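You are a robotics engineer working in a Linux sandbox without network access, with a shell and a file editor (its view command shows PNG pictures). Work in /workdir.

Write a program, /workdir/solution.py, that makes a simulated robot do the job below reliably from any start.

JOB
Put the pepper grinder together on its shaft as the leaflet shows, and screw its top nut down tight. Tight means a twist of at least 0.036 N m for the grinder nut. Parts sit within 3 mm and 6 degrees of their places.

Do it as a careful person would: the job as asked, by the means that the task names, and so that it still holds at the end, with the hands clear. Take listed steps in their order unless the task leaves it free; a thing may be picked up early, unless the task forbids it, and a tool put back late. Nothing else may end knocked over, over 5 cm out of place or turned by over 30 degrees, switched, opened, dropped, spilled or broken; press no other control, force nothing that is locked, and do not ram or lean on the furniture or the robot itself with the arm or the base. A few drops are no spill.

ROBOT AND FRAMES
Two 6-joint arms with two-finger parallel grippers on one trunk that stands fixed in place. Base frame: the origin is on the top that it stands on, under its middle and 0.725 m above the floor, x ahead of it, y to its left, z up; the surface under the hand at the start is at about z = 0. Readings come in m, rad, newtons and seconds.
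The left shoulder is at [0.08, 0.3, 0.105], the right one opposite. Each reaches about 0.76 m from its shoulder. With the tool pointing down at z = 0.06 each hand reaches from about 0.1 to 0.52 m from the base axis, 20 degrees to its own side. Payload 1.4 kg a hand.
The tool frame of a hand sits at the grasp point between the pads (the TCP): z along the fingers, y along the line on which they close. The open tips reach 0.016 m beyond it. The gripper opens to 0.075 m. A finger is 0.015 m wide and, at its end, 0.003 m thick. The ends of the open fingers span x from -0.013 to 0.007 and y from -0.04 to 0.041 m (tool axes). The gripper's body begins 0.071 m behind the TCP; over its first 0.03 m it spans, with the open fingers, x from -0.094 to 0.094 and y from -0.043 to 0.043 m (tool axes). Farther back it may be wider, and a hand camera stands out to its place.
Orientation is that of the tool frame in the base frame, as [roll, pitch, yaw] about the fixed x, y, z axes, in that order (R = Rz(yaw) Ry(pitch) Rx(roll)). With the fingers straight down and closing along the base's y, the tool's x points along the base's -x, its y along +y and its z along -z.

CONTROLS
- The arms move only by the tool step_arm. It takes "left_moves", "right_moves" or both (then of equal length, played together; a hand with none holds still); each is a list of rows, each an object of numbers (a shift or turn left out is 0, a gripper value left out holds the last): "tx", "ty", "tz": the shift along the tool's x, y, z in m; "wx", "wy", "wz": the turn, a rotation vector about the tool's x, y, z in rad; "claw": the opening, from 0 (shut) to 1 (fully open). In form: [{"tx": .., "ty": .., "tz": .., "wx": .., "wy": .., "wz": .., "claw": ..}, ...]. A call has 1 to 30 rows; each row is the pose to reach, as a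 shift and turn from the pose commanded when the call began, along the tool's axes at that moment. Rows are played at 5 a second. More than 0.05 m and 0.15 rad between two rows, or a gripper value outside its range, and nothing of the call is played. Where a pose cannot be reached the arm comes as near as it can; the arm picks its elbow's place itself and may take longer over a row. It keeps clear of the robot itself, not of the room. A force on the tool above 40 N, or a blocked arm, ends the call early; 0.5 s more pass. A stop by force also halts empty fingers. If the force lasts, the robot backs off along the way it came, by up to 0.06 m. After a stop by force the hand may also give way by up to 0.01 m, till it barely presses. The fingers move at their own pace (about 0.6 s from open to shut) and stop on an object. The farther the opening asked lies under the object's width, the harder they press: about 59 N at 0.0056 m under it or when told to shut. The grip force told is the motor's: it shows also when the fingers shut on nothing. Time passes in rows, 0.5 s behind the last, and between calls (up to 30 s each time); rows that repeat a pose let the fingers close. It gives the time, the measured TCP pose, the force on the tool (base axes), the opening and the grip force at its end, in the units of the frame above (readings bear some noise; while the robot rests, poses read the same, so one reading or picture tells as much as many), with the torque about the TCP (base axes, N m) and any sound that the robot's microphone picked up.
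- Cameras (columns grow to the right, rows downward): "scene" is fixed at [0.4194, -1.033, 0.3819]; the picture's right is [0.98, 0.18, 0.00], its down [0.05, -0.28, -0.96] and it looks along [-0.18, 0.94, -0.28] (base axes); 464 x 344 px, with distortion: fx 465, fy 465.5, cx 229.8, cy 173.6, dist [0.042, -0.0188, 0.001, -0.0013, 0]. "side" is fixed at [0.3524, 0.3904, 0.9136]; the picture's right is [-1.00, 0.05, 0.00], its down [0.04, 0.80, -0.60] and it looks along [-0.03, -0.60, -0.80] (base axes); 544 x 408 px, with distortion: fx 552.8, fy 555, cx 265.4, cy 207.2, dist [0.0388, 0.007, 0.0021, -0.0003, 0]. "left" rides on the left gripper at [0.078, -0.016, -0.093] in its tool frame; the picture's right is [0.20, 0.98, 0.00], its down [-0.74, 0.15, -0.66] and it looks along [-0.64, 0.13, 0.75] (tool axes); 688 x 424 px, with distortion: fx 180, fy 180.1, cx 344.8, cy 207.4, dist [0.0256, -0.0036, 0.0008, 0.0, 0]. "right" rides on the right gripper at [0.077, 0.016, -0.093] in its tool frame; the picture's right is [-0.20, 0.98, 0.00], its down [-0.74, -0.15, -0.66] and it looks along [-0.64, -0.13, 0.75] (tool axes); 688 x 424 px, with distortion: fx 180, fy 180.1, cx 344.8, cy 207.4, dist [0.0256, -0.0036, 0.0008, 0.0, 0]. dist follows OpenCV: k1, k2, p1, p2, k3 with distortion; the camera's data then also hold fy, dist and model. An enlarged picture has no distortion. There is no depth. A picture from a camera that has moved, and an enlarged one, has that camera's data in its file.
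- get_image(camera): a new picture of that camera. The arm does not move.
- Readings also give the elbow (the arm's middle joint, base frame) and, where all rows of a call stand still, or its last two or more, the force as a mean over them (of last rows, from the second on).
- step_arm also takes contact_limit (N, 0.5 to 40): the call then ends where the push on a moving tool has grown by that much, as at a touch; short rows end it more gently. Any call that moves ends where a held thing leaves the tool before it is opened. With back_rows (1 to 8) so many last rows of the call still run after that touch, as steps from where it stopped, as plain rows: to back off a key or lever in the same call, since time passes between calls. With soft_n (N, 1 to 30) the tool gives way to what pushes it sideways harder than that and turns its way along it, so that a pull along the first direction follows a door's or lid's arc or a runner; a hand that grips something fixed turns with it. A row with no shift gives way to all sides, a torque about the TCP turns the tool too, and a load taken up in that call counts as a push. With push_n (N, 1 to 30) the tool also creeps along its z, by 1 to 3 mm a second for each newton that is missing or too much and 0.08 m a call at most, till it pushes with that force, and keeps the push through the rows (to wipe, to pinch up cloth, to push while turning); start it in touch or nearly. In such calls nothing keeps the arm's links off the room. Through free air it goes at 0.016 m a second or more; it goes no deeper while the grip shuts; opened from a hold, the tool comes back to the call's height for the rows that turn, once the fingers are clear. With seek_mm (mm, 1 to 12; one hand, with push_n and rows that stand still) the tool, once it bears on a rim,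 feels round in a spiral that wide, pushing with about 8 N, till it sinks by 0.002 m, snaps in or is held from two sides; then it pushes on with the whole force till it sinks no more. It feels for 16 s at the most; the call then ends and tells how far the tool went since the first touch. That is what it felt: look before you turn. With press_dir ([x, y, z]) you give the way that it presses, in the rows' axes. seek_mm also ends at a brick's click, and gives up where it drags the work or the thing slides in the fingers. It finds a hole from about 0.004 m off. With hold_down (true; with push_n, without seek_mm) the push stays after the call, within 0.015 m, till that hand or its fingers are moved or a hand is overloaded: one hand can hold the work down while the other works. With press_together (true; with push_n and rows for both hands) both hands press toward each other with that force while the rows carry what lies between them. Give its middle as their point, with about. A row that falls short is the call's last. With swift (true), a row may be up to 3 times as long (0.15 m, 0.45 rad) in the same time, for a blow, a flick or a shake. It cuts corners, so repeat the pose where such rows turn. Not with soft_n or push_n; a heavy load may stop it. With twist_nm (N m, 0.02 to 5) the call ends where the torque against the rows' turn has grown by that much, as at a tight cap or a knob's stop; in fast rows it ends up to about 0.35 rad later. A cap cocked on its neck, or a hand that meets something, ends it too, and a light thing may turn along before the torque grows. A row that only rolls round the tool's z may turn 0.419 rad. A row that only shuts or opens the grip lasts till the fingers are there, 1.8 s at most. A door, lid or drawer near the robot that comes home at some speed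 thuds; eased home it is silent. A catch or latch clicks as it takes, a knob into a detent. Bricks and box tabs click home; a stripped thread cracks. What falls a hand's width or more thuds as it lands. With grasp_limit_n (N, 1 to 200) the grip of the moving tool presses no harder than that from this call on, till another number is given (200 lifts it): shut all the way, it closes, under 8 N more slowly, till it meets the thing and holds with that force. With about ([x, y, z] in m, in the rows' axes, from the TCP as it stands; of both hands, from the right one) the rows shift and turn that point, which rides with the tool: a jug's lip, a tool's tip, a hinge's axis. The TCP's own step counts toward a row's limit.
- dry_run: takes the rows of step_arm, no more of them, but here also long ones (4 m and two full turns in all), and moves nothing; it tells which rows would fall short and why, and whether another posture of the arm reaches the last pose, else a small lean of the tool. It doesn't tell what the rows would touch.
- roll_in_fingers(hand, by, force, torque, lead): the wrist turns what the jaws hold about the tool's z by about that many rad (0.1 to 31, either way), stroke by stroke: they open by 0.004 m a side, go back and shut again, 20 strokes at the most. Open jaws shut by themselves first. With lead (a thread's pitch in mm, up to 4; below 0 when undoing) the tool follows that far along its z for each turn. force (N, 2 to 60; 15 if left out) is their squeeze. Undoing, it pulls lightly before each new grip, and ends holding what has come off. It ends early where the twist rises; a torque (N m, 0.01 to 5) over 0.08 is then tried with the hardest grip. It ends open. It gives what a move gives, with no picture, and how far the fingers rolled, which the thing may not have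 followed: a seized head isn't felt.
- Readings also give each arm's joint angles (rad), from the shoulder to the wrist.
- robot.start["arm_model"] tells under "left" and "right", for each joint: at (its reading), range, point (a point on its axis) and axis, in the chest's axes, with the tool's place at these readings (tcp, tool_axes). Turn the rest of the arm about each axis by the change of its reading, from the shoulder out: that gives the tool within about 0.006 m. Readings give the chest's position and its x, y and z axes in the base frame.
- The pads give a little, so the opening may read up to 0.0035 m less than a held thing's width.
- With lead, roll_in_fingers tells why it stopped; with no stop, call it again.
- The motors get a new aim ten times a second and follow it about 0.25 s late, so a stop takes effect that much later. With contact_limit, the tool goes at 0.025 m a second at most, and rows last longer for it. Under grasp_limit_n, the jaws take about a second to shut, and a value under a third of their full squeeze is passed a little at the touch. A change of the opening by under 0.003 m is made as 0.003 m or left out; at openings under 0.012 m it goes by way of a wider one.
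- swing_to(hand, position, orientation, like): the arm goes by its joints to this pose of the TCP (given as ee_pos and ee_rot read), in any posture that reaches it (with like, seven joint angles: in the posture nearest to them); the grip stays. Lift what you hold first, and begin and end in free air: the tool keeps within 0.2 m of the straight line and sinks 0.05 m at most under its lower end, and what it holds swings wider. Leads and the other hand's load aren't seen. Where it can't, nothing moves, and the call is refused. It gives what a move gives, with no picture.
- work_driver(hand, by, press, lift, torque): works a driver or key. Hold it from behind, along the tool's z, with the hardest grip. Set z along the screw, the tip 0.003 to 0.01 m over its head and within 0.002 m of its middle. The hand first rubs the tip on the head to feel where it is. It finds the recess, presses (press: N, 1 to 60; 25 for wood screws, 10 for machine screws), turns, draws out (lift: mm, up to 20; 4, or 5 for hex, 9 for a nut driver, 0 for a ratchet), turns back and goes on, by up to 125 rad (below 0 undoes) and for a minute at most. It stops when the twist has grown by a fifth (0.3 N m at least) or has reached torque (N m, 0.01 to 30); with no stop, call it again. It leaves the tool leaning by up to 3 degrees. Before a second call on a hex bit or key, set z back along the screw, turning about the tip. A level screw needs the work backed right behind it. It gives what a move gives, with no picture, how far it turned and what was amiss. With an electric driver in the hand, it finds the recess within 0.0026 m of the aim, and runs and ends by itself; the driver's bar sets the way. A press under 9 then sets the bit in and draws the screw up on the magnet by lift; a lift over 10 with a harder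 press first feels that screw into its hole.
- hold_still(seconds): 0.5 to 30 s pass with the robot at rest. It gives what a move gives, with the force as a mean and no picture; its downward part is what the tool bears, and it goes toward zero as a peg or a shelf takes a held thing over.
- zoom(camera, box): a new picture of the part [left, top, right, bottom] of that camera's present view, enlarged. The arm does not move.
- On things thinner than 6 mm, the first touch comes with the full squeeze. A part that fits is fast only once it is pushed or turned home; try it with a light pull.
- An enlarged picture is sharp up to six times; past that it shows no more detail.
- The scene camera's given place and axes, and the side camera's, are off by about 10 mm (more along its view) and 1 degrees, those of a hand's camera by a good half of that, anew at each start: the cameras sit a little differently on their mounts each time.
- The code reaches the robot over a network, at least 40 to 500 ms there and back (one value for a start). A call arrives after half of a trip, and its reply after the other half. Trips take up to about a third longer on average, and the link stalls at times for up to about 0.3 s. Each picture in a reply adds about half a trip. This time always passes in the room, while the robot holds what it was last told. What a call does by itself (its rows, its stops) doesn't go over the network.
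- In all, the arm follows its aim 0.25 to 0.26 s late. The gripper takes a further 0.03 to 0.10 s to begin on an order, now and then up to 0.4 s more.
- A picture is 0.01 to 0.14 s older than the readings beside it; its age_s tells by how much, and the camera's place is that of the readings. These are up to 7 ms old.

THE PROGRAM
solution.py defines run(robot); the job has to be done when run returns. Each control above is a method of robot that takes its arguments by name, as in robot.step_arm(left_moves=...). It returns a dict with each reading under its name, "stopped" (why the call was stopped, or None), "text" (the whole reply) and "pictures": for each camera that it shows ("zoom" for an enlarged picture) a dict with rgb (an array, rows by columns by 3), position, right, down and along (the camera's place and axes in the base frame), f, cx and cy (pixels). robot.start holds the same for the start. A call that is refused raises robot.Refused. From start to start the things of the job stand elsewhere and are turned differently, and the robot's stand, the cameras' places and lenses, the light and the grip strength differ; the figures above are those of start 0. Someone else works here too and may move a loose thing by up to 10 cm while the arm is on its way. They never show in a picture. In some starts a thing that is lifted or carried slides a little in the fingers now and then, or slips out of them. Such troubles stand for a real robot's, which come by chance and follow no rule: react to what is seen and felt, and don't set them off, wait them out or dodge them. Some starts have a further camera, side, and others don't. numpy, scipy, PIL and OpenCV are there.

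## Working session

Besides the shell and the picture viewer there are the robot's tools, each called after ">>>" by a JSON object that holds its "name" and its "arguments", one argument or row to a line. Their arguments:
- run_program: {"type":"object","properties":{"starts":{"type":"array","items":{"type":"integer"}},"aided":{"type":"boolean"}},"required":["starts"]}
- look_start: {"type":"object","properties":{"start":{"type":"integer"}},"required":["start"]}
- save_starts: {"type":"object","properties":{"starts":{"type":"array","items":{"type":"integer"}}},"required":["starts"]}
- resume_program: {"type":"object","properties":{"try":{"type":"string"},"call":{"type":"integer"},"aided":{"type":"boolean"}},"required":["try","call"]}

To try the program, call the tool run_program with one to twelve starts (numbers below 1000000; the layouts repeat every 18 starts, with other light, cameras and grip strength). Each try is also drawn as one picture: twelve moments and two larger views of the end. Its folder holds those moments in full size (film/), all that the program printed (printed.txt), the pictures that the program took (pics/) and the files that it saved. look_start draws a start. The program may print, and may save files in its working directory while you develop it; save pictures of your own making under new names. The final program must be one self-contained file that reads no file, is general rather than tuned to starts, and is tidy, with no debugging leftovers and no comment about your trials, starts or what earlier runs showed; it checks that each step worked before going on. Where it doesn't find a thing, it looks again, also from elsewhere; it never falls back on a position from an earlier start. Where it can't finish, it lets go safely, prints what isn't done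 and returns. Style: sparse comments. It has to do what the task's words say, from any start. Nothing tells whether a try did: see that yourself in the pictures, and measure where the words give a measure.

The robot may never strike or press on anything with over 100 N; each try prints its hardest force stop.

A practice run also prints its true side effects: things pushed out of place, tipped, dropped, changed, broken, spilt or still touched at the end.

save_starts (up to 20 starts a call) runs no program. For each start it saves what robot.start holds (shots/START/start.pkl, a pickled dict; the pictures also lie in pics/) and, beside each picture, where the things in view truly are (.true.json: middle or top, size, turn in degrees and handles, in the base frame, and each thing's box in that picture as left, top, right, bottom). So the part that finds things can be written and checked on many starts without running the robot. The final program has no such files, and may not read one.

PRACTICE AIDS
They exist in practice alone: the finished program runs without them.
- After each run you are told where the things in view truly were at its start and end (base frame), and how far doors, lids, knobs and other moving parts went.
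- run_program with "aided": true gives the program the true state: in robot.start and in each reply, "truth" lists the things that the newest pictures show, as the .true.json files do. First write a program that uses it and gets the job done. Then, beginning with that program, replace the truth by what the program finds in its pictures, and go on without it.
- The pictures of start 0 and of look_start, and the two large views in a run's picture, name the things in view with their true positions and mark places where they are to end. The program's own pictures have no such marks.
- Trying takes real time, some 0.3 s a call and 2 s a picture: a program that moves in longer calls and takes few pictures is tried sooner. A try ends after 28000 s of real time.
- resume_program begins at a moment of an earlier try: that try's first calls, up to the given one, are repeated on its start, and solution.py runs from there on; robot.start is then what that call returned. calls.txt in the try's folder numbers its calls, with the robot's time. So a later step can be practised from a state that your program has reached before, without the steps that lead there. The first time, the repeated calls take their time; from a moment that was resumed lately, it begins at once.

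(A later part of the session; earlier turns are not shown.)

```bash
cd /workdir && cat dev/src/c_parts.py dev/src/d_vision.py; cat dev/replay.py; cat dev/xrun.py
```

```text
SHAPES = {
    "cone": Lathe([(3.54, 0), (12, 0), (12, 8), (9, 19), (3.54, 19)]),
    "ring": Lathe([(13.8, 0), (17.6, 0), (18.75, 1.15), (18.75, 15.82), (17.6, 16.97), (13.8, 16.97), (12.62, 15.82),
                   (12.62, 1.15)]),
    "barrel": Lathe([(20.2, 0), (25.87, 0), (27.19, 4.75), (27.1, 11.96), (25.8, 27.2), (25.37, 37.7), (25.14, 49.25),
                     (26.24, 69.8), (25.24, 74.75), (20.2, 74.8)], bands=(2, 3)),
    "guide": Lathe([(3.4, 0), (17.6, 0), (18.7, 1.1), (18.7, 9.45), (23.88, 9.45), (23.88, 15.3), (23.3, 15.9), (3.4, 15.9)]),
    "collar": Lathe([(4.0, 0), (7.3, 0), (7.86, 0.55), (7.86, 15.35), (7.3, 15.9), (4.0, 15.9), (3.35, 15.25), (3.35, 0.65)]),
    "head": Lathe([(8.5, 0), (22, 0), (25.8, 4.75), (26.9, 11.4), (24.95, 20.6), (18.9, 27.6), (11, 30.7), (3.25, 30.8),
                   (3.25, 16), (8.5, 16)]),
    "nut": Lathe([(3.2, 0), (8.9, 0), (8.9, 10.4), (8.9, 13.4), (5.9, 16.4), (0, 16.4), (0, 12), (3.2, 12)], bands=(2,)),
    "foot": Lathe([(0, 0), (28, 0), (28, 2), (29, 2), (29, 13), (28, 14), (2.95, 14), (2.95, 134.5), (1.4, 136), (0, 136)]),
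}

ORDER = ("cone", "ring", "barrel", "guide", "collar", "head", "nut")
DISC = Lathe([(0, 0), (29, 0), (29, 14), (0, 14)])
SHAFT = Lathe([(0, 0), (3, 0), (3, 136), (0, 136)])
# How high above the foot's underside each part's underside sits, and where along the part it is held.
SEAT = dict(cone=0.0141, ring=0.014, barrel=0.0141, guide=0.08, collar=0.0959, head=0.096, nut=0.1274)
HELD_AT = dict(cone=0.0078, ring=0.0084, barrel=0.032, guide=0.0135, collar=0.008, head=0.011, nut=0.0082)

BOARD_TOP = 0.012
BOARD_HALF = np.array([0.22, 0.15])
BOARD = Hull(box((-0.22, 0.22), (-0.15, 0.15), (0.0015, 0.0105))
             + box((-0.2185, 0.2185), (-0.1485, 0.1485), (0, BOARD_TOP)))
SHEET = Hull(box((-0.21, 0.21), (0,), (0,)) + box((-0.21, 0.21), (0.146,), (0.265,))
             + box((-0.21, 0.21), (0.148,), (0.264,)) + box((-0.21, 0.21), (0.002,), (0,)))
LEAFLET = Hull(box((-0.21, 0.21), (0, 0.193), (0,)) + box((-0.21, 0.21), (0.144, 0.15), (0.265,)))

# A finger's cross-sections in the tool frame, in mm: z, its back edge's x, its thickness.
FINGER = np.array([(16, -5, 3), (-10, -28, 7), (-29, -52, 14), (-40, -93, 18), (-48, -93, 21), (-70, -93, 21)]) * MM
FINGER_FRONT = 6.5 * MM
OPENING = 0.075
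PINCH = np.array([0.002, 0, 0.0125])
PALM = Hull(box((-0.094, 0.008), (-0.043, 0.043), (-0.062, -0.2)))


def gripper_shape(width, grow=0.0):
    pieces = [Hull([corner for z, back, thick in FINGER[k:k + 2]
                    for corner in box((back - grow, FINGER_FRONT + grow),
                                      side * (width / 2 + np.array([-grow / 3, thick + grow])), (z + grow,))])
              for k in range(len(FINGER) - 1) for side in (-1, 1)]
    return Union(pieces + [PALM], drawn=2)


def finger_balls():
    """Balls (x, distance from the inner face, z, radius) that fill a finger."""
    balls = []
    for z in np.array([14.5, 11, 7, 2, -4, -11, -19, -28, -38, -50, -62]) * MM:
        back, thick = (np.interp(-z, -FINGER[:, 0], FINGER[:, k]) for k in (1, 2))
        r = thick / 2
        count = int(np.ceil((FINGER_FRONT - back - 2 * r) / max(2.2 * r, 0.007))) + 1
        balls += [(x, r, z, r) for x in np.linspace(back + r, FINGER_FRONT - r, count)]
    return np.array(balls)


FINGER_BALLS = finger_balls()
PALM_BALLS = np.array([(*p, 0.016) for p in box(np.linspace(-0.079, -0.008, 5), np.linspace(-0.028, 0.028, 4), (-0.08,))]
                      + [(-0.044, 0, z, 0.032) for z in (-0.11, -0.135, -0.165)] + [(-0.082, 0, -0.1, 0.018)])


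class Estimate:
    """A pose with the covariance of its offset."""

    def __init__(self, T, cov=None, shape=None):
        self.T, self.cov, self.shape = T, cov, shape

    @property
    def at(self):
        return self.T[:3, 3]

    @property
    def axis(self):
        return self.T[:3, 2]

    def copy(self, cov=None):
        return Estimate(self.T, self.cov if cov is None else cov, self.shape)


def camera_pose(picture):
    axes = np.array([picture["right"], picture["down"], picture["along"]]).T
    return pose(Rotation.from_matrix(axes).as_matrix(), picture["position"])


def sample(image, pixels):
    flat = pixels.reshape(-1, pixels.shape[-2], 2).astype(np.float32)
    values = cv2.remap(image, flat, None, cv2.INTER_LINEAR, borderMode=cv2.BORDER_REPLICATE)
    return values.reshape(pixels.shape[:-1] + image.shape[2:])


class View:
    """An undistorted picture, its camera and what may block its sight; riders are given in the camera's frame."""

    def __init__(self, picture, camera, blockers=(), riders=()):
        self.camera, self.blockers, self.riders = camera, list(blockers), list(riders)
        self.f = np.array([picture["f"], picture.get("fy", picture["f"])], float)
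        self.c = np.array([picture["cx"], picture["cy"]], float) - 0.5
        self.rgb = np.ascontiguousarray(picture["rgb"], np.uint8)
        self.size = np.array(self.rgb.shape[1::-1])
        self.bulge = 0.0
        if picture.get("dist") is not None:
            self.bulge = max(picture["dist"][0], 0)
            K = np.array([[self.f[0], 0, self.c[0]], [0, self.f[1], self.c[1]], [0, 0, 1]])
            maps = cv2.initUndistortRectifyMap(K, np.array(picture["dist"], float), None, K,
                                               tuple(self.size), cv2.CV_32FC1)
            self.rgb = cv2.remap(self.rgb, *maps, cv2.INTER_CUBIC, borderMode=cv2.BORDER_REPLICATE)
        root = np.sqrt(cv2.GaussianBlur(self.rgb.astype(np.float32), (0, 0), 0.8) / 255 + 0.02)
        light = root.mean(2, keepdims=True)
        self.tones = np.dstack([light, 2 * (root - light)])
        self.green = np.log(root[..., 1:2] / root[..., :1])

    def reduced(self, factor):
        rgb = cv2.resize(self.rgb, None, fx=factor, fy=factor, interpolation=cv2.INTER_AREA)
        (f, fy), (cx, cy) = self.f * factor, (self.c + 0.5) * factor
        return View(dict(rgb=rgb, f=f, fy=fy, cx=cx, cy=cy), self.camera, self.blockers, self.riders)

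    def project(self, points):
        local = apply(inv(self.camera.T), points)
        return self.c + self.f * local[..., :2] / np.maximum(local[..., 2:], 1e-3)

    def rays(self, pixels):
        flat = (np.asarray(pixels, float) - self.c) / self.f
        return unit(np.concatenate([flat, np.ones_like(flat[..., :1])], -1) @ self.camera.T[:3, :3].T)

    def shows(self, points, border=3):
        pixels = self.project(points) - self.c
        pixels = self.c + pixels * (1 + self.bulge * ((pixels / self.f) ** 2).sum(-1, keepdims=True))
        seen = ((pixels > border) & (pixels < self.size - 1 - border)).all(-1)
        return seen & ((points - self.camera.at) @ self.camera.axis > 0.02)

    def scale(self, point):
        """Pixels per metre at that point."""
        return self.f[0] / max((point - self.camera.at) @ self.camera.axis, 0.03)

    def unblocked(self, points, others):
        seen = self.shows(points)
        for other in [*others, *(Estimate(self.camera.T @ r.T, None, r.shape) for r in self.riders)]:
            back = inv(other.T)
            if seen.any():
                seen[seen] = ~other.shape.hides(apply(back, points[seen]), apply(back, self.camera.at))
        return seen

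    def outline(self, body, others=(), gap=4.0):
        """The visible edges of a body: points in space, their pixels and the normals there."""
        eye = apply(inv(body.T), self.camera.at)
        points, tangents, outward = body.shape.edges(eye, gap / self.scale(body.at))
        points, R = apply(body.T, points), body.T[:3, :3]
        seen = self.unblocked(points, [b for b in (*others, *self.blockers) if b is not body])
        points, tangents, outward = points[seen], tangents[seen] @ R.T, outward[seen] @ R.T
        pixels = self.project(points)
        normals = unit(self.project(points + 1e-4 * tangents) - pixels)[:, ::-1] * [1, -1]
        side = ((self.project(points + 1e-4 * outward) - pixels) * normals).sum(1)
        return points, pixels, normals * np.where(side < 0, -1, 1)[:, None]

    def slopes(self, points, normals):
        """How far each point's pixel goes along its normal as the point moves along the world's axes."""
        local = apply(inv(self.camera.T), points)
        slope = normals * self.f / local[:, 2:]
        return np.c_[slope, -(slope * local[:, :2]).sum(1) / local[:, 2]] @ self.camera.T[:3, :3].T

    @cached_property
    def edge_maps(self):
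        """For eight directions, how clear an edge lies near each pixel."""
        gx, gy = (cv2.Sobel(self.tones, cv2.CV_32F, k, 1 - k, scale=1 / 8) for k in (1, 0))
        xx, xy, yy = (cv2.GaussianBlur((a * b).sum(2), (0, 0), 0.7) for a, b in ((gx, gx), (gx, gy), (gy, gy)))
        turns = np.arange(8, dtype=np.float32) * np.pi / 8
        across = [np.sqrt(np.abs(xx * np.cos(a) ** 2 + xy * np.sin(2 * a) + yy * np.sin(a) ** 2)) for a in turns]
        net = [np.maximum(across[k] - 2 * across[k - 4] - 0.002, 0) for k in range(8)]
        near = [cv2.GaussianBlur(cv2.dilate(n / (n + 0.012), np.ones((3, 3))), (0, 0), 1.0) for n in net]
        return (255 * np.array(near)).astype(np.uint8)

    def clarity(self, pixels, normals):
        """How clear an edge with these normals lies near each pixel (0 to 1)."""
        bins = np.round(np.arctan2(normals[..., 1], normals[..., 0]) * 8 / np.pi).astype(int) % 8
        x, y = np.moveaxis(np.clip(np.round(pixels), 0, self.size - 1).astype(int), -1, 0)
        return self.edge_maps[bins, y, x] / np.float32(255)

    def matches(self, pixels, normals, reach):
        """How well an outline lies on edges after each shift within reach; no direction outweighs the others."""
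        maps = np.pad(self.edge_maps, ((0, 0), (reach, reach), (reach, reach)))
        bins = np.round(np.arctan2(normals[:, 1], normals[:, 0]) * 8 / np.pi).astype(int) % 8
        weights = np.float32(1 / np.maximum(np.bincount(bins, minlength=8), len(bins) / 6 + 1))[bins]
        score = np.zeros((2 * reach + 1,) * 2, np.float32)
        for k, weight, (x, y) in zip(bins, weights, np.round(pixels).astype(int)):
            score += weight * maps[k, y:y + 2 * reach + 1, x:x + 2 * reach + 1]
        return score / (255 * weights.sum() + 1e-6)

    def colours(self, points):
        """The logarithms of green over red, of green over blue and of green itself where these points show."""
        r, g, b = np.moveaxis(np.log(sample(cv2.blur(self.rgb, (2, 2)), self.project(points) + 0.5) + np.float32(5)), -1, 0)
        return np.stack([g - r, g - b, g], -1)

    def contrast(self, pixels, normals, reach, green):
        """How strongly an edge shows at each step along the normals; with green, only one that ends it."""
        steps = np.arange(-reach - 1.5, reach + 1.6, 0.5)
        line = pixels[:, None] + steps[:, None] * normals[:, None]
        aside = normals[:, None, ::-1] * [1.5, -1.5]
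        left, middle, right = (sample(self.green if green else self.tones, line + k * aside) for k in (-1, 0, 1))
        mean = (left + middle + right) / 3
        fall = (mean[:, :-4] - mean[:, 4:]) / 2
        across = fall[..., 0] if green else np.linalg.norm(fall, axis=2)
        along = np.linalg.norm(left - right, axis=2)[:, 2:-2] / 3
        return steps[2:-2], across, along

    def find_edges(self, pixels, normals, reach, green=False):
        """The shift to the likeliest edge along each normal, and how clear that edge is (0 to 1)."""
        steps, across, along = self.contrast(pixels, normals, reach, green)
        before, here, after = across[:, :-2], across[:, 1:-1], across[:, 2:]
        net = np.maximum(here - 1.5 * along[:, 1:-1] - 0.002, 0)
        clear = net / (net + 0.008) * ((here >= before) & (here > after))
        best = (clear * np.exp(-0.7 * (steps[1:-1] / reach) ** 2)).argmax(1)
        pick = (np.arange(len(best)), best)
        fine = (after - before)[pick] / np.maximum((2 * here - before - after)[pick], 1e-9) / 4
        return steps[1:-1][best] + np.clip(fine, -0.25, 0.25), clear[pick]


def search(view, body, others=()):
    """Shifts body and camera, within their covariances, till the outline lies best on the picture's edges."""
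    points, pixels, normals = view.outline(body, others)
    if len(points) < 8:
        return
    middle = points.mean(0)
    slope = view.slopes(np.tile(middle, (2, 1)), np.eye(2))
    free = [(e, sign * np.c_[slope, np.cross(middle - e.at, slope)])
            for e, sign in ((body, 1), (view.camera, -1)) if e.cov is not None]
    play = sum(J @ e.cov @ J.T for e, J in free) + 9 * np.eye(2)
    reach = int(min(3.5 * np.sqrt(play.diagonal().max()), 150))
    shifts = np.dstack(np.meshgrid(*[np.arange(-reach, reach + 1)] * 2))
    score = view.matches(pixels, normals, reach) - 0.008 * ((shifts @ np.linalg.inv(play)) * shifts).sum(2)
    best = shifts[np.unravel_index(score.argmax(), score.shape)]
    for e, J in free:
        e.T = nudged(e.T, e.cov @ J.T @ np.linalg.solve(play, best))


def fit(views, bodies, reaches=(6, 4, 3, 2, 2), others=()):
    """Moves cameras and bodies, each within its covariance, till the outlines lie on the edges."""
    free = [e for e in dict.fromkeys([v.camera for v in views] + list(bodies)) if e.cov is not None]
    slot = {e: slice(6 * k, 6 * k + 6) for k, e in enumerate(free)}
    origin = [e.T for e in free]
    prior = np.zeros((6 * len(free),) * 2)
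    for e in free:
        prior[slot[e], slot[e]] = np.linalg.inv(e.cov + spread([1e-5] * 6))
    information = prior
    for reach in reaches:
        rows, shifts, weights = [], [], []
        for view in views:
            for body in bodies:
                points, pixels, normals = view.outline(body, (*bodies, *others))
                if len(points) < 4:
                    continue
                shift, clear = view.find_edges(pixels, normals, reach, body.shape is BOARD)
                slope = view.slopes(points, normals)
                J = np.zeros((len(points), len(prior)))
                for e, sign in ((body, 1), (view.camera, -1)):
                    if e in slot:
                        J[:, slot[e]] = sign * np.c_[slope, np.cross(points - e.at, slope)]
                rows.append(J)
                shifts.append(shift)
                weights.append(clear ** 2 * min(1, 40 / len(points)) / 0.4 ** 2)
        if not rows:
            break
        J, shift, weight = np.vstack(rows), np.hstack(shifts), np.hstack(weights)
        pull = prior @ np.hstack([offset(T, e.T) for T, e in zip(origin, free)])
        step = np.zeros(len(prior))
        for width in np.geomspace(reach, max(reach / 5, 0.5), 5):
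            robust = weight / (1 + ((shift - J @ step) / width) ** 2) ** 2
            information = prior + (J.T * robust) @ J
            step = np.linalg.solve(information, pull + J.T @ (robust * shift))
        for e in free:
            e.T = nudged(e.T, step[slot[e]])
    cov = np.linalg.inv(information)
    for e in free:
        e.cov = cov[slot[e], slot[e]]


def follow(view, body, cov, others=()):
    """Finds a body near where it was, taking the camera's pose as given. Returns its support."""
    view = copy.copy(view)
    view.camera = Estimate(view.camera.T)
    body.cov = cov
    search(view, body, others)
    fit([view], [body], (6, 4, 3, 2, 2), others)
    return support(view, body, others)[0]


def support(view, body, others=()):
    """The share of a body's visible edges that the picture bears out, and their number."""
    points, pixels, normals = view.outline(body, others)
    if len(points) < 4:
        return 0.0, 0
    shift, clear = view.find_edges(pixels, normals, 2, body.shape is BOARD)
    return float((clear * np.exp(-(shift / 1.5) ** 4)).mean()), len(points)
"""offline replay: R=Replay(run); job=R.job(call) ; the fake robot hands out the pictures taken after that call"""
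import sys,os,json,glob
os.chdir('/workdir'); sys.path.insert(0,'/workdir/dev')
_src=''.join(open(f).read() for f in sorted(glob.glob('/workdir/dev/src/*.py')))
_x=open('/workdir/dev/xjob.py').read().replace("open('log.txt','w')","sys.stdout")
_r=open('/workdir/dev/xrun.py').read(); _r=_r[:_r.index('CTX=dict')]
exec(compile(_src+_x+_r,'<src>','exec'),globals())
from pic import pics
def load_pic(f):
    d=json.load(open(f[:-4]+'.json')); d['rgb']=np.array(Image.open(f).convert('RGB')); return d
class Fake(Spy):
    def __init__(s,P,call): s.P=P; s.n=call; s.Refused=KeyError
    def __getattr__(s,n): raise AttributeError(n)
    def nxt(s):
        s.n=min(c for c in s.P if c>s.n); return load_pic(s.P[s.n])
    def zoom(s,**k): return dict(pictures=dict(zoom=s.nxt()))
    def get_image(s,camera): return dict(pictures={camera:s.nxt()})
class Replay:
    def __init__(s,run):
        s.dir='/workdir/runs/'+run; s.P=pics(s.dir); s.events=pickle.load(open(s.dir+'/data.pkl','rb')).get('events',[])
    def job(s,call,kind='ev'):
        return load_job('%s/%s_%04d.pkl'%(s.dir,kind,call),Fake(s.P,call))


# ---- dev only: logging, state pickles, resume
import io, os
_SH={id(v):('S',k) for k,v in SHAPES.items()}; _SH.update({id(globals()[k]):('G',k) for k in ('BOARD','SHEET','LEAFLET','DISC','SHAFT','POST','PALM')})
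class _P(pickle.Pickler):
    def persistent_id(s,o):
        if isinstance(o,Spy): return ('R','')
        if isinstance(o,View): return ('V','')
        if isinstance(o,type) and o.__name__ in ('Job','Scene','Planner','Arm','Estimate','Balls'): return ('G',o.__name__)
        return _SH.get(id(o))
def load_job(f,robot):
    class U(pickle.Unpickler):
        def persistent_load(s,p): return {'R':lambda:robot,'V':lambda:None,'S':lambda:SHAPES[p[1]],'G':lambda:globals()[p[1]]}[p[0]]()
    job=U(open(f,'rb')).load(); job.scene.views=[]; job.__dict__.setdefault('tight',False); return job
def dump_job(job,f):
    lens=[a.lens for a in job.scene.arms]
    for a in job.scene.arms: a.lens=dict(a.lens,rgb=np.zeros(a.lens['rgb'].shape[:2]+(0,),np.uint8))
    try: _P(open(f,'wb')).dump(job)
    finally:
        for a,l in zip(job.scene.arms,lens): a.lens=l
CTX=dict(job=None,robot=None,t0=time.time(),depth=0)
def tr(name):
    t=CTX['robot'].truth.get(NAMES[name])
    return '%s y%s t%s'%(t['centre'],t.get('yaw'),t.get('tilt')) if t else '-'
def mine(name):
    r=CTX['robot']
    if 'grinder board' not in r.truth or NAMES[name] not in r.truth: return np.full(3,np.nan)
    return apply(to_mine(r.truth,CTX['job'].scene.board),r.truth[NAMES[name]]['centre'])
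def wrap(cls,fn,after=None,before=None):
    f=getattr(cls,fn)
    def g(s,*a,**k):
        ctx=before(s,*a,**k) if before else None
        r=f(s,*a,**k)
        if after: after(s,r,ctx,*a,**k)
        return r
    setattr(cls,fn,g)
def L(*a): log('%4d'%CTX['robot'].n,*a)
_follow=follow; _support=support; LAST={}
def follow(view,body,cov,others=()):
    s=_follow(view,body,cov,others); LAST['share']=s; LAST.setdefault('shares',[]).append(round(s,2))
    if OVERLAYS or .25<s<.45: overlay(view,[body],'o_%04d_%s_%02d'%(CTX['robot'].n,([k for k,v in SHAPES.items() if v is body.shape]+['stack'])[0],s*100),others)
    return s
def support(view,body,others=()):
    r=_support(view,body,others)
    if isinstance(body.shape,Union) and body.shape.pieces[0] is SHAPES['foot']: LAST.setdefault('foot',[]).append('%.2f/%d'%r); LAST['fv']=(view,body,others)
    if body.shape is BOARD: LAST['board']='%.2f/%d'%r
    return r
_recognise=recognise
def recognise(v,b,n,*a):
    r=_recognise(v,b,n,*a); LAST.setdefault('rec',{})[n]=r[1]; return r
def event(kind,**k):
    r=CTX['robot']; dump_job(CTX['job'],'ev_%04d.pkl'%r.n); r.keep.setdefault('events',[]).append(dict(kind=kind,call=r.n,**k))
def close_event():
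    r=CTX['robot']; r.keep['events'][-1]['truth']=dict(r.truth)
OVERLAYS=False; RESUME=None
def _step(s):
    r=CTX['robot']; CTX['job']=s; dump_job(s,'state_%04d.pkl'%r.n); LAST.clear(); r.tag=NAMES[s.todo[0]] if s.arm.load or s.todo[0] in s.scene.loose and not s.scene.missing() else ''
    L('== step',s.todo[0],s.arm.side,'load' if s.arm.load else '','missing',s.scene.missing(),'clock %.0f real %.0f cpu %.0f'%(r.last['clock'],time.time()-CTX['t0'],time.process_time()))
wrap(Job,'step',before=_step)
def _insp(s,r,c,name,point):
    new=[n for n in c if n not in s.missing()]
    for n in new:
        e=s.foot if n=='foot' else s.loose[n]; L('  found',n,e.at*1e3,'tilt %.0f'%(angle(e.axis,UP)/DEG),'err',(e.at-mine(n))*1e3,'| truth',tr(n),'share %.2f'%(LAST['rec'][n] if n!='foot' else LAST['share']))
    if not new: L('  nothing for',name,point*1e3,'truth at',mine(name)*1e3)
wrap(Scene,'inspect',_insp,lambda s,*a:s.missing())
def _look(s,r,c):
    d=offset(s.arm.camera_at(s.arm.q),c)
    if np.linalg.norm(d[:3])>.003 or np.linalg.norm(d[3:])>.6*DEG or float(LAST['board'][:4])<.5: L('  look',LAST['board'],d*[1e3,1e3,1e3,57,57,57])
wrap(Scene,'look',_look,lambda s:s.arm.camera_at(s.arm.q))
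wrap(Job,'choose',lambda s,g,c,*a:L('  grip',s.arm.side,'lean %.0f'%((np.arctan2(g[2,0],g[2,2])%(2*np.pi)-np.pi)/DEG)))
wrap(Planner,'choose_mount',lambda s,r,c,arm:L('  mount score %.2f lean %.0f slide %.0f'%(r[0],(np.arctan2(r[1][2,0],r[1][2,2])%(2*np.pi)-np.pi)/DEG,r[2]*1e3)))
wrap(Planner,'choose_rest',lambda s,r,c,arm:L('  rest',None if r is None else (r[:3,3]*1e3,r[:3,2])))
wrap(Job,'track',lambda s,r,c,n,p,d:(close_event(),L('  track',n,'%.2f'%LAST['share'],'moved',np.round((p.at-c)*1e3,1),'err',np.round((p.at-mine(n))*1e3,1))),lambda s,n,p,d:(event('track',name=n,T=p.T,doubt=d),p.at.copy())[1])
wrap(Job,'close_on',lambda s,r,c,n,f:L('  closed %.1f'%(s.arm.width*1e3),'%.0f N'%CTX['robot'].last[s.arm.side+'_finger_force']) if f>25 else 0)
def _sl(s,r,c):
    LAST['load']='load %.2f/%d d%s %.1fdeg'%(max(LAST['shares']),len(LAST['shares']),np.round((s.arm.load.at-c[:3,3])*1e3,1),angle(s.arm.load.axis,c[:3,2])/DEG)
    if not LAST.get('watching'): L('  ',LAST['load'])
wrap(Scene,'see_load',_sl,lambda s:(LAST.update(shares=[]),s.arm.load.T.copy())[1])
def _sf(s,r,c,*a,**k):
    LAST['seen']='foot %s d%s cam%s'%(' '.join(LAST['foot']),np.round((s.foot.at-c[0])[:2]*1e3,1),np.round((s.arm.camera_at(s.arm.q)-c[1])[:3,3]*1e3,1))
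    if not LAST.get('watching'): L('  ',LAST['seen'])
    if OVERLAYS: overlay(LAST['fv'][0],[LAST['fv'][1]],'o_%04d_foot'%CTX['robot'].n,LAST['fv'][2])
wrap(Scene,'see_foot',_sf,lambda s,*a,**k:(LAST.update(foot=[]),(s.foot.at.copy(),s.arm.camera_at(s.arm.q)))[1])
def _w(s,r,c):
    close_event(); LAST['watching']=0; n=s.todo[0]; off=(s.arm.held.at-s.scene.seat(n)[:3,3])*1e3; a,b=(CTX['robot'].truth.get(NAMES[k],{}).get('centre',[np.nan]*3) for k in (n,'foot'))
    L('  watch',np.round(off,1),'true',np.round((np.array(a)-b)*1e3-[0,0,(s.scene.seat(n)[2,3]-s.scene.foot.at[2])*1e3],0),'tilt',np.round(s.arm.held.axis[:2]/DEG,1),CTX['robot'].truth.get(NAMES[n],{}).get('tilt'),LAST['load'],LAST['seen'])
wrap(Job,'watch',_w,lambda s:(event('watch'),LAST.update(watching=1)))
def _mv(s,r,c,T,speed=.015,exact=False):
    if speed<=.002 or (exact and s.arm.load and np.linalg.norm(offset(s.arm.tool,T)[:3])>.001): L('  probe' if speed<=.002 else '  exact','off',np.round(offset(s.arm.tool,T)[:3]*1e3,1),np.round(offset(s.arm.tool,T)[3:]/DEG,1),'lift %.1f'%(s.lift(s.todo[0])*1e3),'F',CTX['robot'].last[s.arm.side+'_force'])
wrap(Job,'move',_mv)
wrap(Job,'measure',lambda s,r,c,n:close_event() or L('  measure',n,'above %.1f beside %.1f aslant %.1f'%(r[0]*1e3,r[1]*1e3,r[2]/DEG),LAST['shares'],'| truth',tr(n),'foot',tr('foot')),lambda s,n:(event('measure',name=n),LAST.update(shares=[])))
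def rel():
    t=CTX['robot'].truth
    if 'grinder nut' not in t or 'grinder foot' not in t: return ''
    n,f=t['grinder nut'],t['grinder foot']; return 'nut z%s rel %.0f foot %s y%s t%s'%(n['centre'][2],(n['yaw']-f['yaw']+180)%360-180,f['centre'][:2],f['yaw'],f['tilt'])
wrap(Job,'see_nut',lambda s,r,c,n:L('  nut gap %.2f'%(r*1e3),LAST['shares'],'|',rel()),lambda s,n:LAST.update(shares=[]))
def _hd(s): c=s.arm.tool[:3,1]; return np.arctan2(-c[0],c[1])/DEG
def _tn(s,r,c,path,**k):
    if k: L('  turn',k,'rows',len(path),'hand %.0f'%((c[0]-_hd(s)+180)%360-180),'FELT' if r else '','pinch moved',np.round((apply(s.arm.tool,PINCH)-c[1])*1e3,1))
wrap(Job,'turn',_tn,lambda s,*a,**k:(_hd(s),apply(s.arm.tool,PINCH)))
wrap(Arm,'bear',lambda s,r,c,f:L('  bear %.1f'%f,r,'pinch moved',np.round((apply(s.tool,PINCH)-c[0])*1e3,1),'F',c[1],CTX['robot'].last[s.side+'_force']),lambda s,f:(apply(s.tool,PINCH),CTX['robot'].last[s.side+'_force']))
_st=Job.step
def _guarded(s):
    try: _st(s)
    except Exception:
        L('!! trouble',traceback.format_exc().strip().split('\n')[-1],'width %.1f'%(s.arm.width*1e3),'shares',LAST.get('shares',[])[-8:],LAST.get('foot'),'| truth',tr(s.todo[0]))
        log('      ',' | '.join(l for l in CTX['robot'].lastmove.split('\n') if not l.startswith(s.scene.other(s.arm).side) and not l.startswith('chest'))[:400]); LAST.update(watching=0); raise
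Job.step=_guarded
def _allows(s,r,c,path):
    if not r:
        p=np.r_[[s.arm.q],path]; g=s.gaps(p); L('  not allowed: gaps',np.round(g[0]*1e3),np.round(g.min(0)*1e3),'slack %.2f'%s.arm.slack(p).min())
wrap(Space,'allows',_allows)
_run=run; _Job=Job
def run(robot):
    robot=Spy(robot); CTX['robot']=robot
    if RESUME:
        job=load_job(RESUME,robot); robot.n=int(RESUME[-8:-4]); job.scene.begin=lambda:None
        def begin_once(): del job.scene.begin
        job.scene.begin=begin_once
        Job.__new__=lambda c,*a:job; Job.__init__=lambda s,r:None
    try: _run(robot)
    finally: L('end real %.0f cpu %.0f'%(time.time()-CTX['t0'],time.process_time())); robot.save()
```

```bash
cd /workdir && cat dev/src/e_arm.py; grep -n "nut" runs/028_start103/log.txt | tail -20 | cut -c1-260
```

```text
SHOULDER = np.array([0.02, 0, 0.105])
UPPER_ARM = np.array([0, 0, 0.264])
FOREARM = np.array([-0.06, 0, 0.245])
WRIST = np.array([0, 0, 0.074])
HAND = np.array([0.044, 0, 0.1663])
ROOT_BALLS, ARM_BALLS = 5, 14
STIFFNESS = np.array([350, 350, 350, 17, 13, 13])

# The arm's errors: its base, joint offsets, sag per N m, what changes with posture, the camera's mount.
BASE, ZERO, SAG, DRIFT, MOUNT = (slice(k, k + 6) for k in range(0, 30, 6))
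DRIFT_SIGMA = np.array([0.2, 0.2, 0.2, 0.25, 0.25, 0.25]) * DEG


class Arm:
    """One arm: its kinematics, what is known of its errors, and its motions."""

    def __init__(self, robot, side):
        self.robot, self.side = robot, side
        start = robot.start
        model = start["arm_model"][side]
        self.foot = (np.array(model["point"][0]) + start["chest position"]) * [1, 1, 0]
        limits = np.array(model["range"])[[0, 1, 3, 4, 5, 6]]
        limits[0], limits[4] = np.abs(limits[0]).min() * np.array([-1, 1]), limits[4] - np.pi / 2
        self.low, self.high = limits.T
        self.errors = np.zeros(30)
        self.cov = spread([0.01, 0.01, 0.004], [DEG, DEG, 2 * DEG], [1.5 * DEG] * 6,
                          np.array([1e-3, 0.1, 0.2, 0.6, 0.6, 1e-3]) * DEG, DRIFT_SIGMA,
                          [0.005] * 3, [0.5 * DEG] * 3)
        self.q = None
        self.take(start)
        self.lens = start["pictures"][side]
        self.mount = inv(self.reading) @ camera_pose(self.lens)
        self.load = None
        self.calibrated = False
        self.wanted = 0.7
        self.find_fingers(self.lens)

    def links(self, q):
        """The places of shoulder, elbow and wrist pitch, the wrist's frame and the tool's pose."""
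        yaw = about(2, q[..., 0])
        pitches = [yaw @ about(1, q[..., 1:k].sum(-1)) for k in (2, 3, 4)]
        shoulder = self.foot + yaw @ SHOULDER
        elbow = shoulder + pitches[0] @ UPPER_ARM
        pitch = elbow + pitches[1] @ FOREARM
        wrist = pose(pitches[2], pitch + pitches[2] @ WRIST)
        R = pitches[2] @ about(0, q[..., 4]) @ about(2, q[..., 5])
        return shoulder, elbow, pitch, wrist, pose(R, wrist[..., :3, 3] + R @ HAND)

    def solve(self, T):
        """The joint angles for tool poses; a pose beyond reach gets an elbow angle out of range."""
        R = T[..., :3, :3]
        wrist = T[..., :3, 3] - R @ HAND - self.foot
        yaw = np.arctan2(wrist[..., 1], wrist[..., 0])
        M = about(2, -yaw) @ R
        pitch = np.arctan2(M[..., 0, 2], M[..., 2, 2]) % (2 * np.pi)
        out = np.hypot(wrist[..., 0], wrist[..., 1]) - WRIST[2] * np.sin(pitch) - SHOULDER[0]
        up = wrist[..., 2] - WRIST[2] * np.cos(pitch) - SHOULDER[2]
        a, b = UPPER_ARM[2], np.linalg.norm(FOREARM)
        bend = np.arccos(np.clip((out ** 2 + up ** 2 - a * a - b * b) / (2 * a * b), -1, 1))
        shoulder = np.arctan2(out, up) - np.arctan2(b * np.sin(bend), a + b * np.cos(bend))
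        elbow = bend + np.arctan2(-FOREARM[0], FOREARM[2])
        return np.stack([yaw, shoulder, elbow, pitch - shoulder - elbow,
                         -np.arcsin(np.clip(M[..., 1, 2], -1, 1)), np.arctan2(M[..., 1, 0], M[..., 1, 1])], -1)

    def slack(self, q):
        """How far the joints are from their ends and the arm from being stretched out."""
        return np.minimum(np.minimum(q - self.low, self.high - q).min(-1), q[..., 2] - 0.42)

    def bent(self, q, errors):
        shoulder, elbow, pitch, wrist, tool = self.links(q)
        hand = apply(tool, [-HAND[0], 0, -0.085])
        out = about(2, q[..., 0])[..., :, 0]
        weights = ((elbow, 12.0), (pitch, 8.0), (wrist[..., :3, 3], 5.0), (hand, 7.0))
        torque = np.zeros_like(q)
        for k, joint in enumerate((shoulder, elbow, pitch)):
            torque[..., k + 1] = sum(w * ((p - joint) * out).sum(-1) for p, w in weights[k:])
        torque[..., 4] = 7.0 * (np.cross(hand - wrist[..., :3, 3], -UP) * wrist[..., :3, 0]).sum(-1)
        return errors[ZERO] + errors[DRIFT] + errors[SAG] * (torque - [0, 6, 5, 0, 0, 0])

    def stand(self, errors):
        return nudged(pose(p=self.foot), errors[BASE]) @ pose(p=-self.foot)

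    def tool_at(self, q, errors=None):
        """The true pose of the tool at these joint readings."""
        errors = self.errors if errors is None else errors
        return self.stand(errors) @ self.links(q + self.bent(q, errors))[-1]

    def joints_for(self, T):
        """The joint readings at which the tool truly has this pose."""
        q = self.solve(inv(self.stand(self.errors)) @ T)
        return q - self.bent(q - self.bent(q, self.errors), self.errors)

    def eye(self, errors=None):
        """The true pose of the camera in the tool's frame."""
        return nudged(np.eye(4), (self.errors if errors is None else errors)[MOUNT]) @ self.mount

    def camera_at(self, q, errors=None):
        return self.tool_at(q, errors) @ self.eye(errors)

    @property
    def tool(self):
        return self.tool_at(self.q)

    @property
    def held(self):
        return Estimate(self.tool @ self.load.T, None, self.load.shape)

    def sensitivity(self):
        here = self.camera_at(self.q)
        return np.array([offset(self.camera_at(self.q, self.errors + 1e-5 * d), here) for d in np.eye(30)]).T / 1e-5

    def camera(self):
        H = self.sensitivity()
        return Estimate(self.camera_at(self.q), H @ self.cov @ H.T + spread([0.15 * MM] * 3, [0.04 * DEG] * 3))

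    def learn(self, seen):
        """Corrects the errors by a camera pose that was fitted, starting from self.camera()."""
        H, expected, eye = self.sensitivity(), self.camera(), self.eye()
        gain = self.cov @ H.T @ np.linalg.inv(expected.cov)
        for _ in range(2):
            self.errors = self.errors + gain @ (offset(seen.T, self.camera_at(self.q)))
        self.cov = self.cov - gain @ (expected.cov - seen.cov) @ gain.T
        if self.load:
            self.load.T = self.eye() @ inv(eye) @ self.load.T

    def find_fingers(self, picture):
        """Corrects the camera's mount, once, by where a picture shows the open fingers clearly."""
        if self.wanted is None:
            return
        view, k, sight = View(picture, Estimate(self.eye())), slice(MOUNT.start, MOUNT.start + 3), unit(self.mount[:3, 3])
        tries = [Estimate(pose(p=depth * sight), None, gripper_shape(self.width)) for depth in np.arange(-3, 4) * 0.005]
        shares = [follow(view, fingers, spread([0.005] * 3, [1e-4] * 3)) for fingers in tries]
        if max(shares) < self.wanted:
            self.wanted -= 0.05
            return
        fingers, self.wanted = tries[np.argmax(shares)], None
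        gain = self.cov[:, k] @ np.linalg.inv(self.cov[k, k] + 4 * fingers.cov[:3, :3] + spread([0.3 * MM] * 3))
        self.errors = self.errors - gain @ fingers.at
        self.cov = self.cov - gain @ self.cov[k]

    def take(self, reply):
        """Takes over the readings of a reply."""
        turn = Rotation.from_euler("xyz", reply[self.side + "_ee_rot"]).as_matrix()
        self.reading = pose(turn, reply[self.side + "_ee_pos"])
        self.width = reply[self.side + "_width"]
        q = self.solve(self.reading)
        if self.q is not None:
            keep = np.ones(30)
            keep[DRIFT] = np.exp(-np.linalg.norm(q - self.q) / 1.5)
            self.errors = self.errors * keep
            self.cov = self.cov * np.outer(keep, keep)
            self.cov[DRIFT, DRIFT] += np.diag((1 - keep[DRIFT] ** 2) * DRIFT_SIGMA ** 2)
        self.q = q

    def balls(self, q, width, coarse=False):
        """Centres and radii of balls that cover the arm, the hand and the fingers, in this order."""
        shoulder, elbow, pitch, wrist, tool = self.links(q + self.bent(q, self.errors))
        along = np.linspace(0, 1, 6)[:, None]
        centres = [self.foot + np.array([[0.35], [1]]) * (shoulder - self.foot)[..., None, :],
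                   shoulder[..., None, :] + along[1:5] * (elbow - shoulder)[..., None, :],
                   elbow[..., None, :] + along * (pitch - elbow)[..., None, :] + 0.03 * np.sin(np.pi * along) * UP,
                   apply(wrist, [[-0.04, 0, 0], [-0.065, 0, 0]])]
        radii = [0.05, 0.05, 0.045, 0.045, 0.045, 0.055, 0.065, 0.06, 0.05, 0.045, 0.045, 0.045, 0.036, 0.036]
        eye = apply(self.mount, [0, 0, -0.014])
        stalk = np.c_[eye + np.linspace(0.2, 0.8, 6)[:, None] * ([-HAND[0], 0, -0.115] - eye), np.full(6, 0.008)]
        if coarse:
            hand = np.r_[[(*eye, 0.022), (-0.044, 0, -0.085, 0.07), (-0.044, 0, -0.15, 0.035)], stalk[::2],
                         [(x, side * (width / 2 + 0.004), z, r) for side in (-1, 1) for x, z, r in
                          ((-0.002, 0.004, 0.015), (-0.016, -0.022, 0.026), (-0.06, -0.045, 0.035))]]
        else:
            fingers = [(FINGER_BALLS + [0, width / 2, 0, 0]) * [1, side, 1, 1] for side in (-1, 1)]
            hand = np.vstack([[(*eye, 0.022)], stalk, PALM_BALLS, *fingers])
        centres = np.concatenate(centres + [apply(tool, hand[:, :3])], -2)
        return apply(self.stand(self.errors), centres), np.r_[radii, hand[:, 3]]

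    def command(self, rows, **options):
        reply = self.robot.step_arm(**{self.side + "_moves": rows}, **options)
        self.take(reply)
        return reply["stopped"]

    def play(self, path, rest=0, claw=None, **options):
        """Runs through these joint readings, one row each. Returns why it stopped early, if it did."""
        poses = self.links(np.asarray(path))[-1]
        origin = self.reading
        while len(poses):
            steps = inv(origin) @ poses[:30 - rest]
            values = np.c_[steps[:, :3, 3], rotvec(steps[:, :3, :3])]
            count = int(np.argmax(np.r_[np.linalg.norm(values[:, 3:], axis=1) > 2.5, True]))
            rows = [dict(zip(("tx", "ty", "tz", "wx", "wy", "wz"), map(float, v))) for v in values[:count]]
            if claw is not None:
                rows[0]["claw"] = float(np.clip(claw / OPENING, 0, 1))
            origin, poses = poses[count - 1], poses[count:]
            stopped = self.command(rows + rows[-1:] * (0 if len(poses) else rest), **options)
            if stopped:
                return stopped
        return None

    def swing(self, q, speed=0.035, **options):
        """Goes straight in joint space."""
        path = np.linspace(self.q, q, 40)
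        poses = self.links(path)[-1]
        steps = inv(poses[:-1]) @ poses[1:]
        pace = np.maximum(np.linalg.norm(steps[:, :3, 3], axis=1) / speed,
                          np.linalg.norm(rotvec(steps[:, :3, :3]), axis=1) / 0.13).max()
        return self.play(np.linspace(self.q, q, int(pace * 39) + 2)[1:], **options)

    def line(self, T, speed=0.02, start=None):
        """Joint readings along the straight line to a true tool pose."""
        start = self.tool if start is None else start
        d = offset(T, start)
        count = int(max(np.linalg.norm(d[:3]) / speed, np.linalg.norm(d[3:]) / 0.1)) + 1
        return self.joints_for(np.array([nudged(start, d * (k + 1) / count) for k in range(count)]))

    def move(self, T, speed=0.02, **options):
        return self.play(self.line(T, speed), **options)

    def settle(self, T, within=0.5 * MM, tries=4):
        """Corrects the pose till the readings agree with it."""
        for _ in range(tries):
            d = offset(T, self.tool)
            if np.linalg.norm(d[:3]) < within and np.linalg.norm(d[3:]) < 0.7 * DEG:
                break
            if self.move(T, rest=1):
                raise Trouble("the hand has met something")

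    def bear(self, force):
        """Aims the soft joints beyond where they stand, so that the fingers press straight down by so many N more."""
        pinches = apply(self.links(self.q + 1e-4 * np.eye(7, 6))[-1], PINCH)
        levers = (pinches[:6, 2] - pinches[6, 2]) / 1e-4
        return self.play(np.linspace(self.q, self.q - force * levers / STIFFNESS, 5)[1:], rest=2)

    def set_claw(self, width, **options):
        return self.command([{"claw": float(np.clip(width / OPENING, 0, 1))}], **options)
169: 490 == step nut left load missing [] clock 768 real 1227 cpu 132
172: 490 !! trouble <run_path>.Trouble: there is no place to set the nut down width 17.0 shares [] None | truth [0.412, -0.118, 0.047] y-132.0 t180
174: 490 == step nut left load missing [] clock 768 real 1230 cpu 134
175: 491 == step nut left load missing [] clock 772 real 1235 cpu 134
178: 491 !! trouble <run_path>.Trouble: there is no place to set the nut down width 17.0 shares [] None | truth [0.412, -0.118, 0.047] y-132.0 t180
180: 491 == step nut left load missing [] clock 772 real 1238 cpu 137
181: 492 == step nut left load missing [] clock 777 real 1243 cpu 137
184: 492 !! trouble <run_path>.Trouble: there is no place to set the nut down width 17.0 shares [] None | truth [0.412, -0.118, 0.047] y-132.0 t180
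186: 492 == step nut left load missing [] clock 777 real 1246 cpu 140
187: 493 == step nut left load missing [] clock 781 real 1251 cpu 140
190: 493 !! trouble <run_path>.Trouble: there is no place to set the nut down width 17.0 shares [] None | truth [0.412, -0.118, 0.047] y-132.0 t180
192: 493 == step nut left load missing [] clock 781 real 1253 cpu 142
193: 494 == step nut left load missing [] clock 785 real 1258 cpu 142
196: 494 !! trouble <run_path>.Trouble: there is no place to set the nut down width 17.0 shares [] None | truth [0.412, -0.118, 0.047] y-132.0 t180
198: 494 == step nut left load missing [] clock 785 real 1260 cpu 145
199: 495 == step nut left load missing [] clock 789 real 1265 cpu 145
202: 495 !! trouble <run_path>.Trouble: there is no place to set the nut down width 17.0 shares [] None | truth [0.412, -0.118, 0.047] y-132.0 t180
204: 495 == step nut left load missing [] clock 789 real 1268 cpu 147
205: 496 == step nut left load missing [] clock 793 real 1273 cpu 147
208: 496 !! trouble <run_path>.Trouble: there is no place to set the nut down width 17.0 shares [] None | truth [0.412, -0.118, 0.047] y-132.0 t180
```

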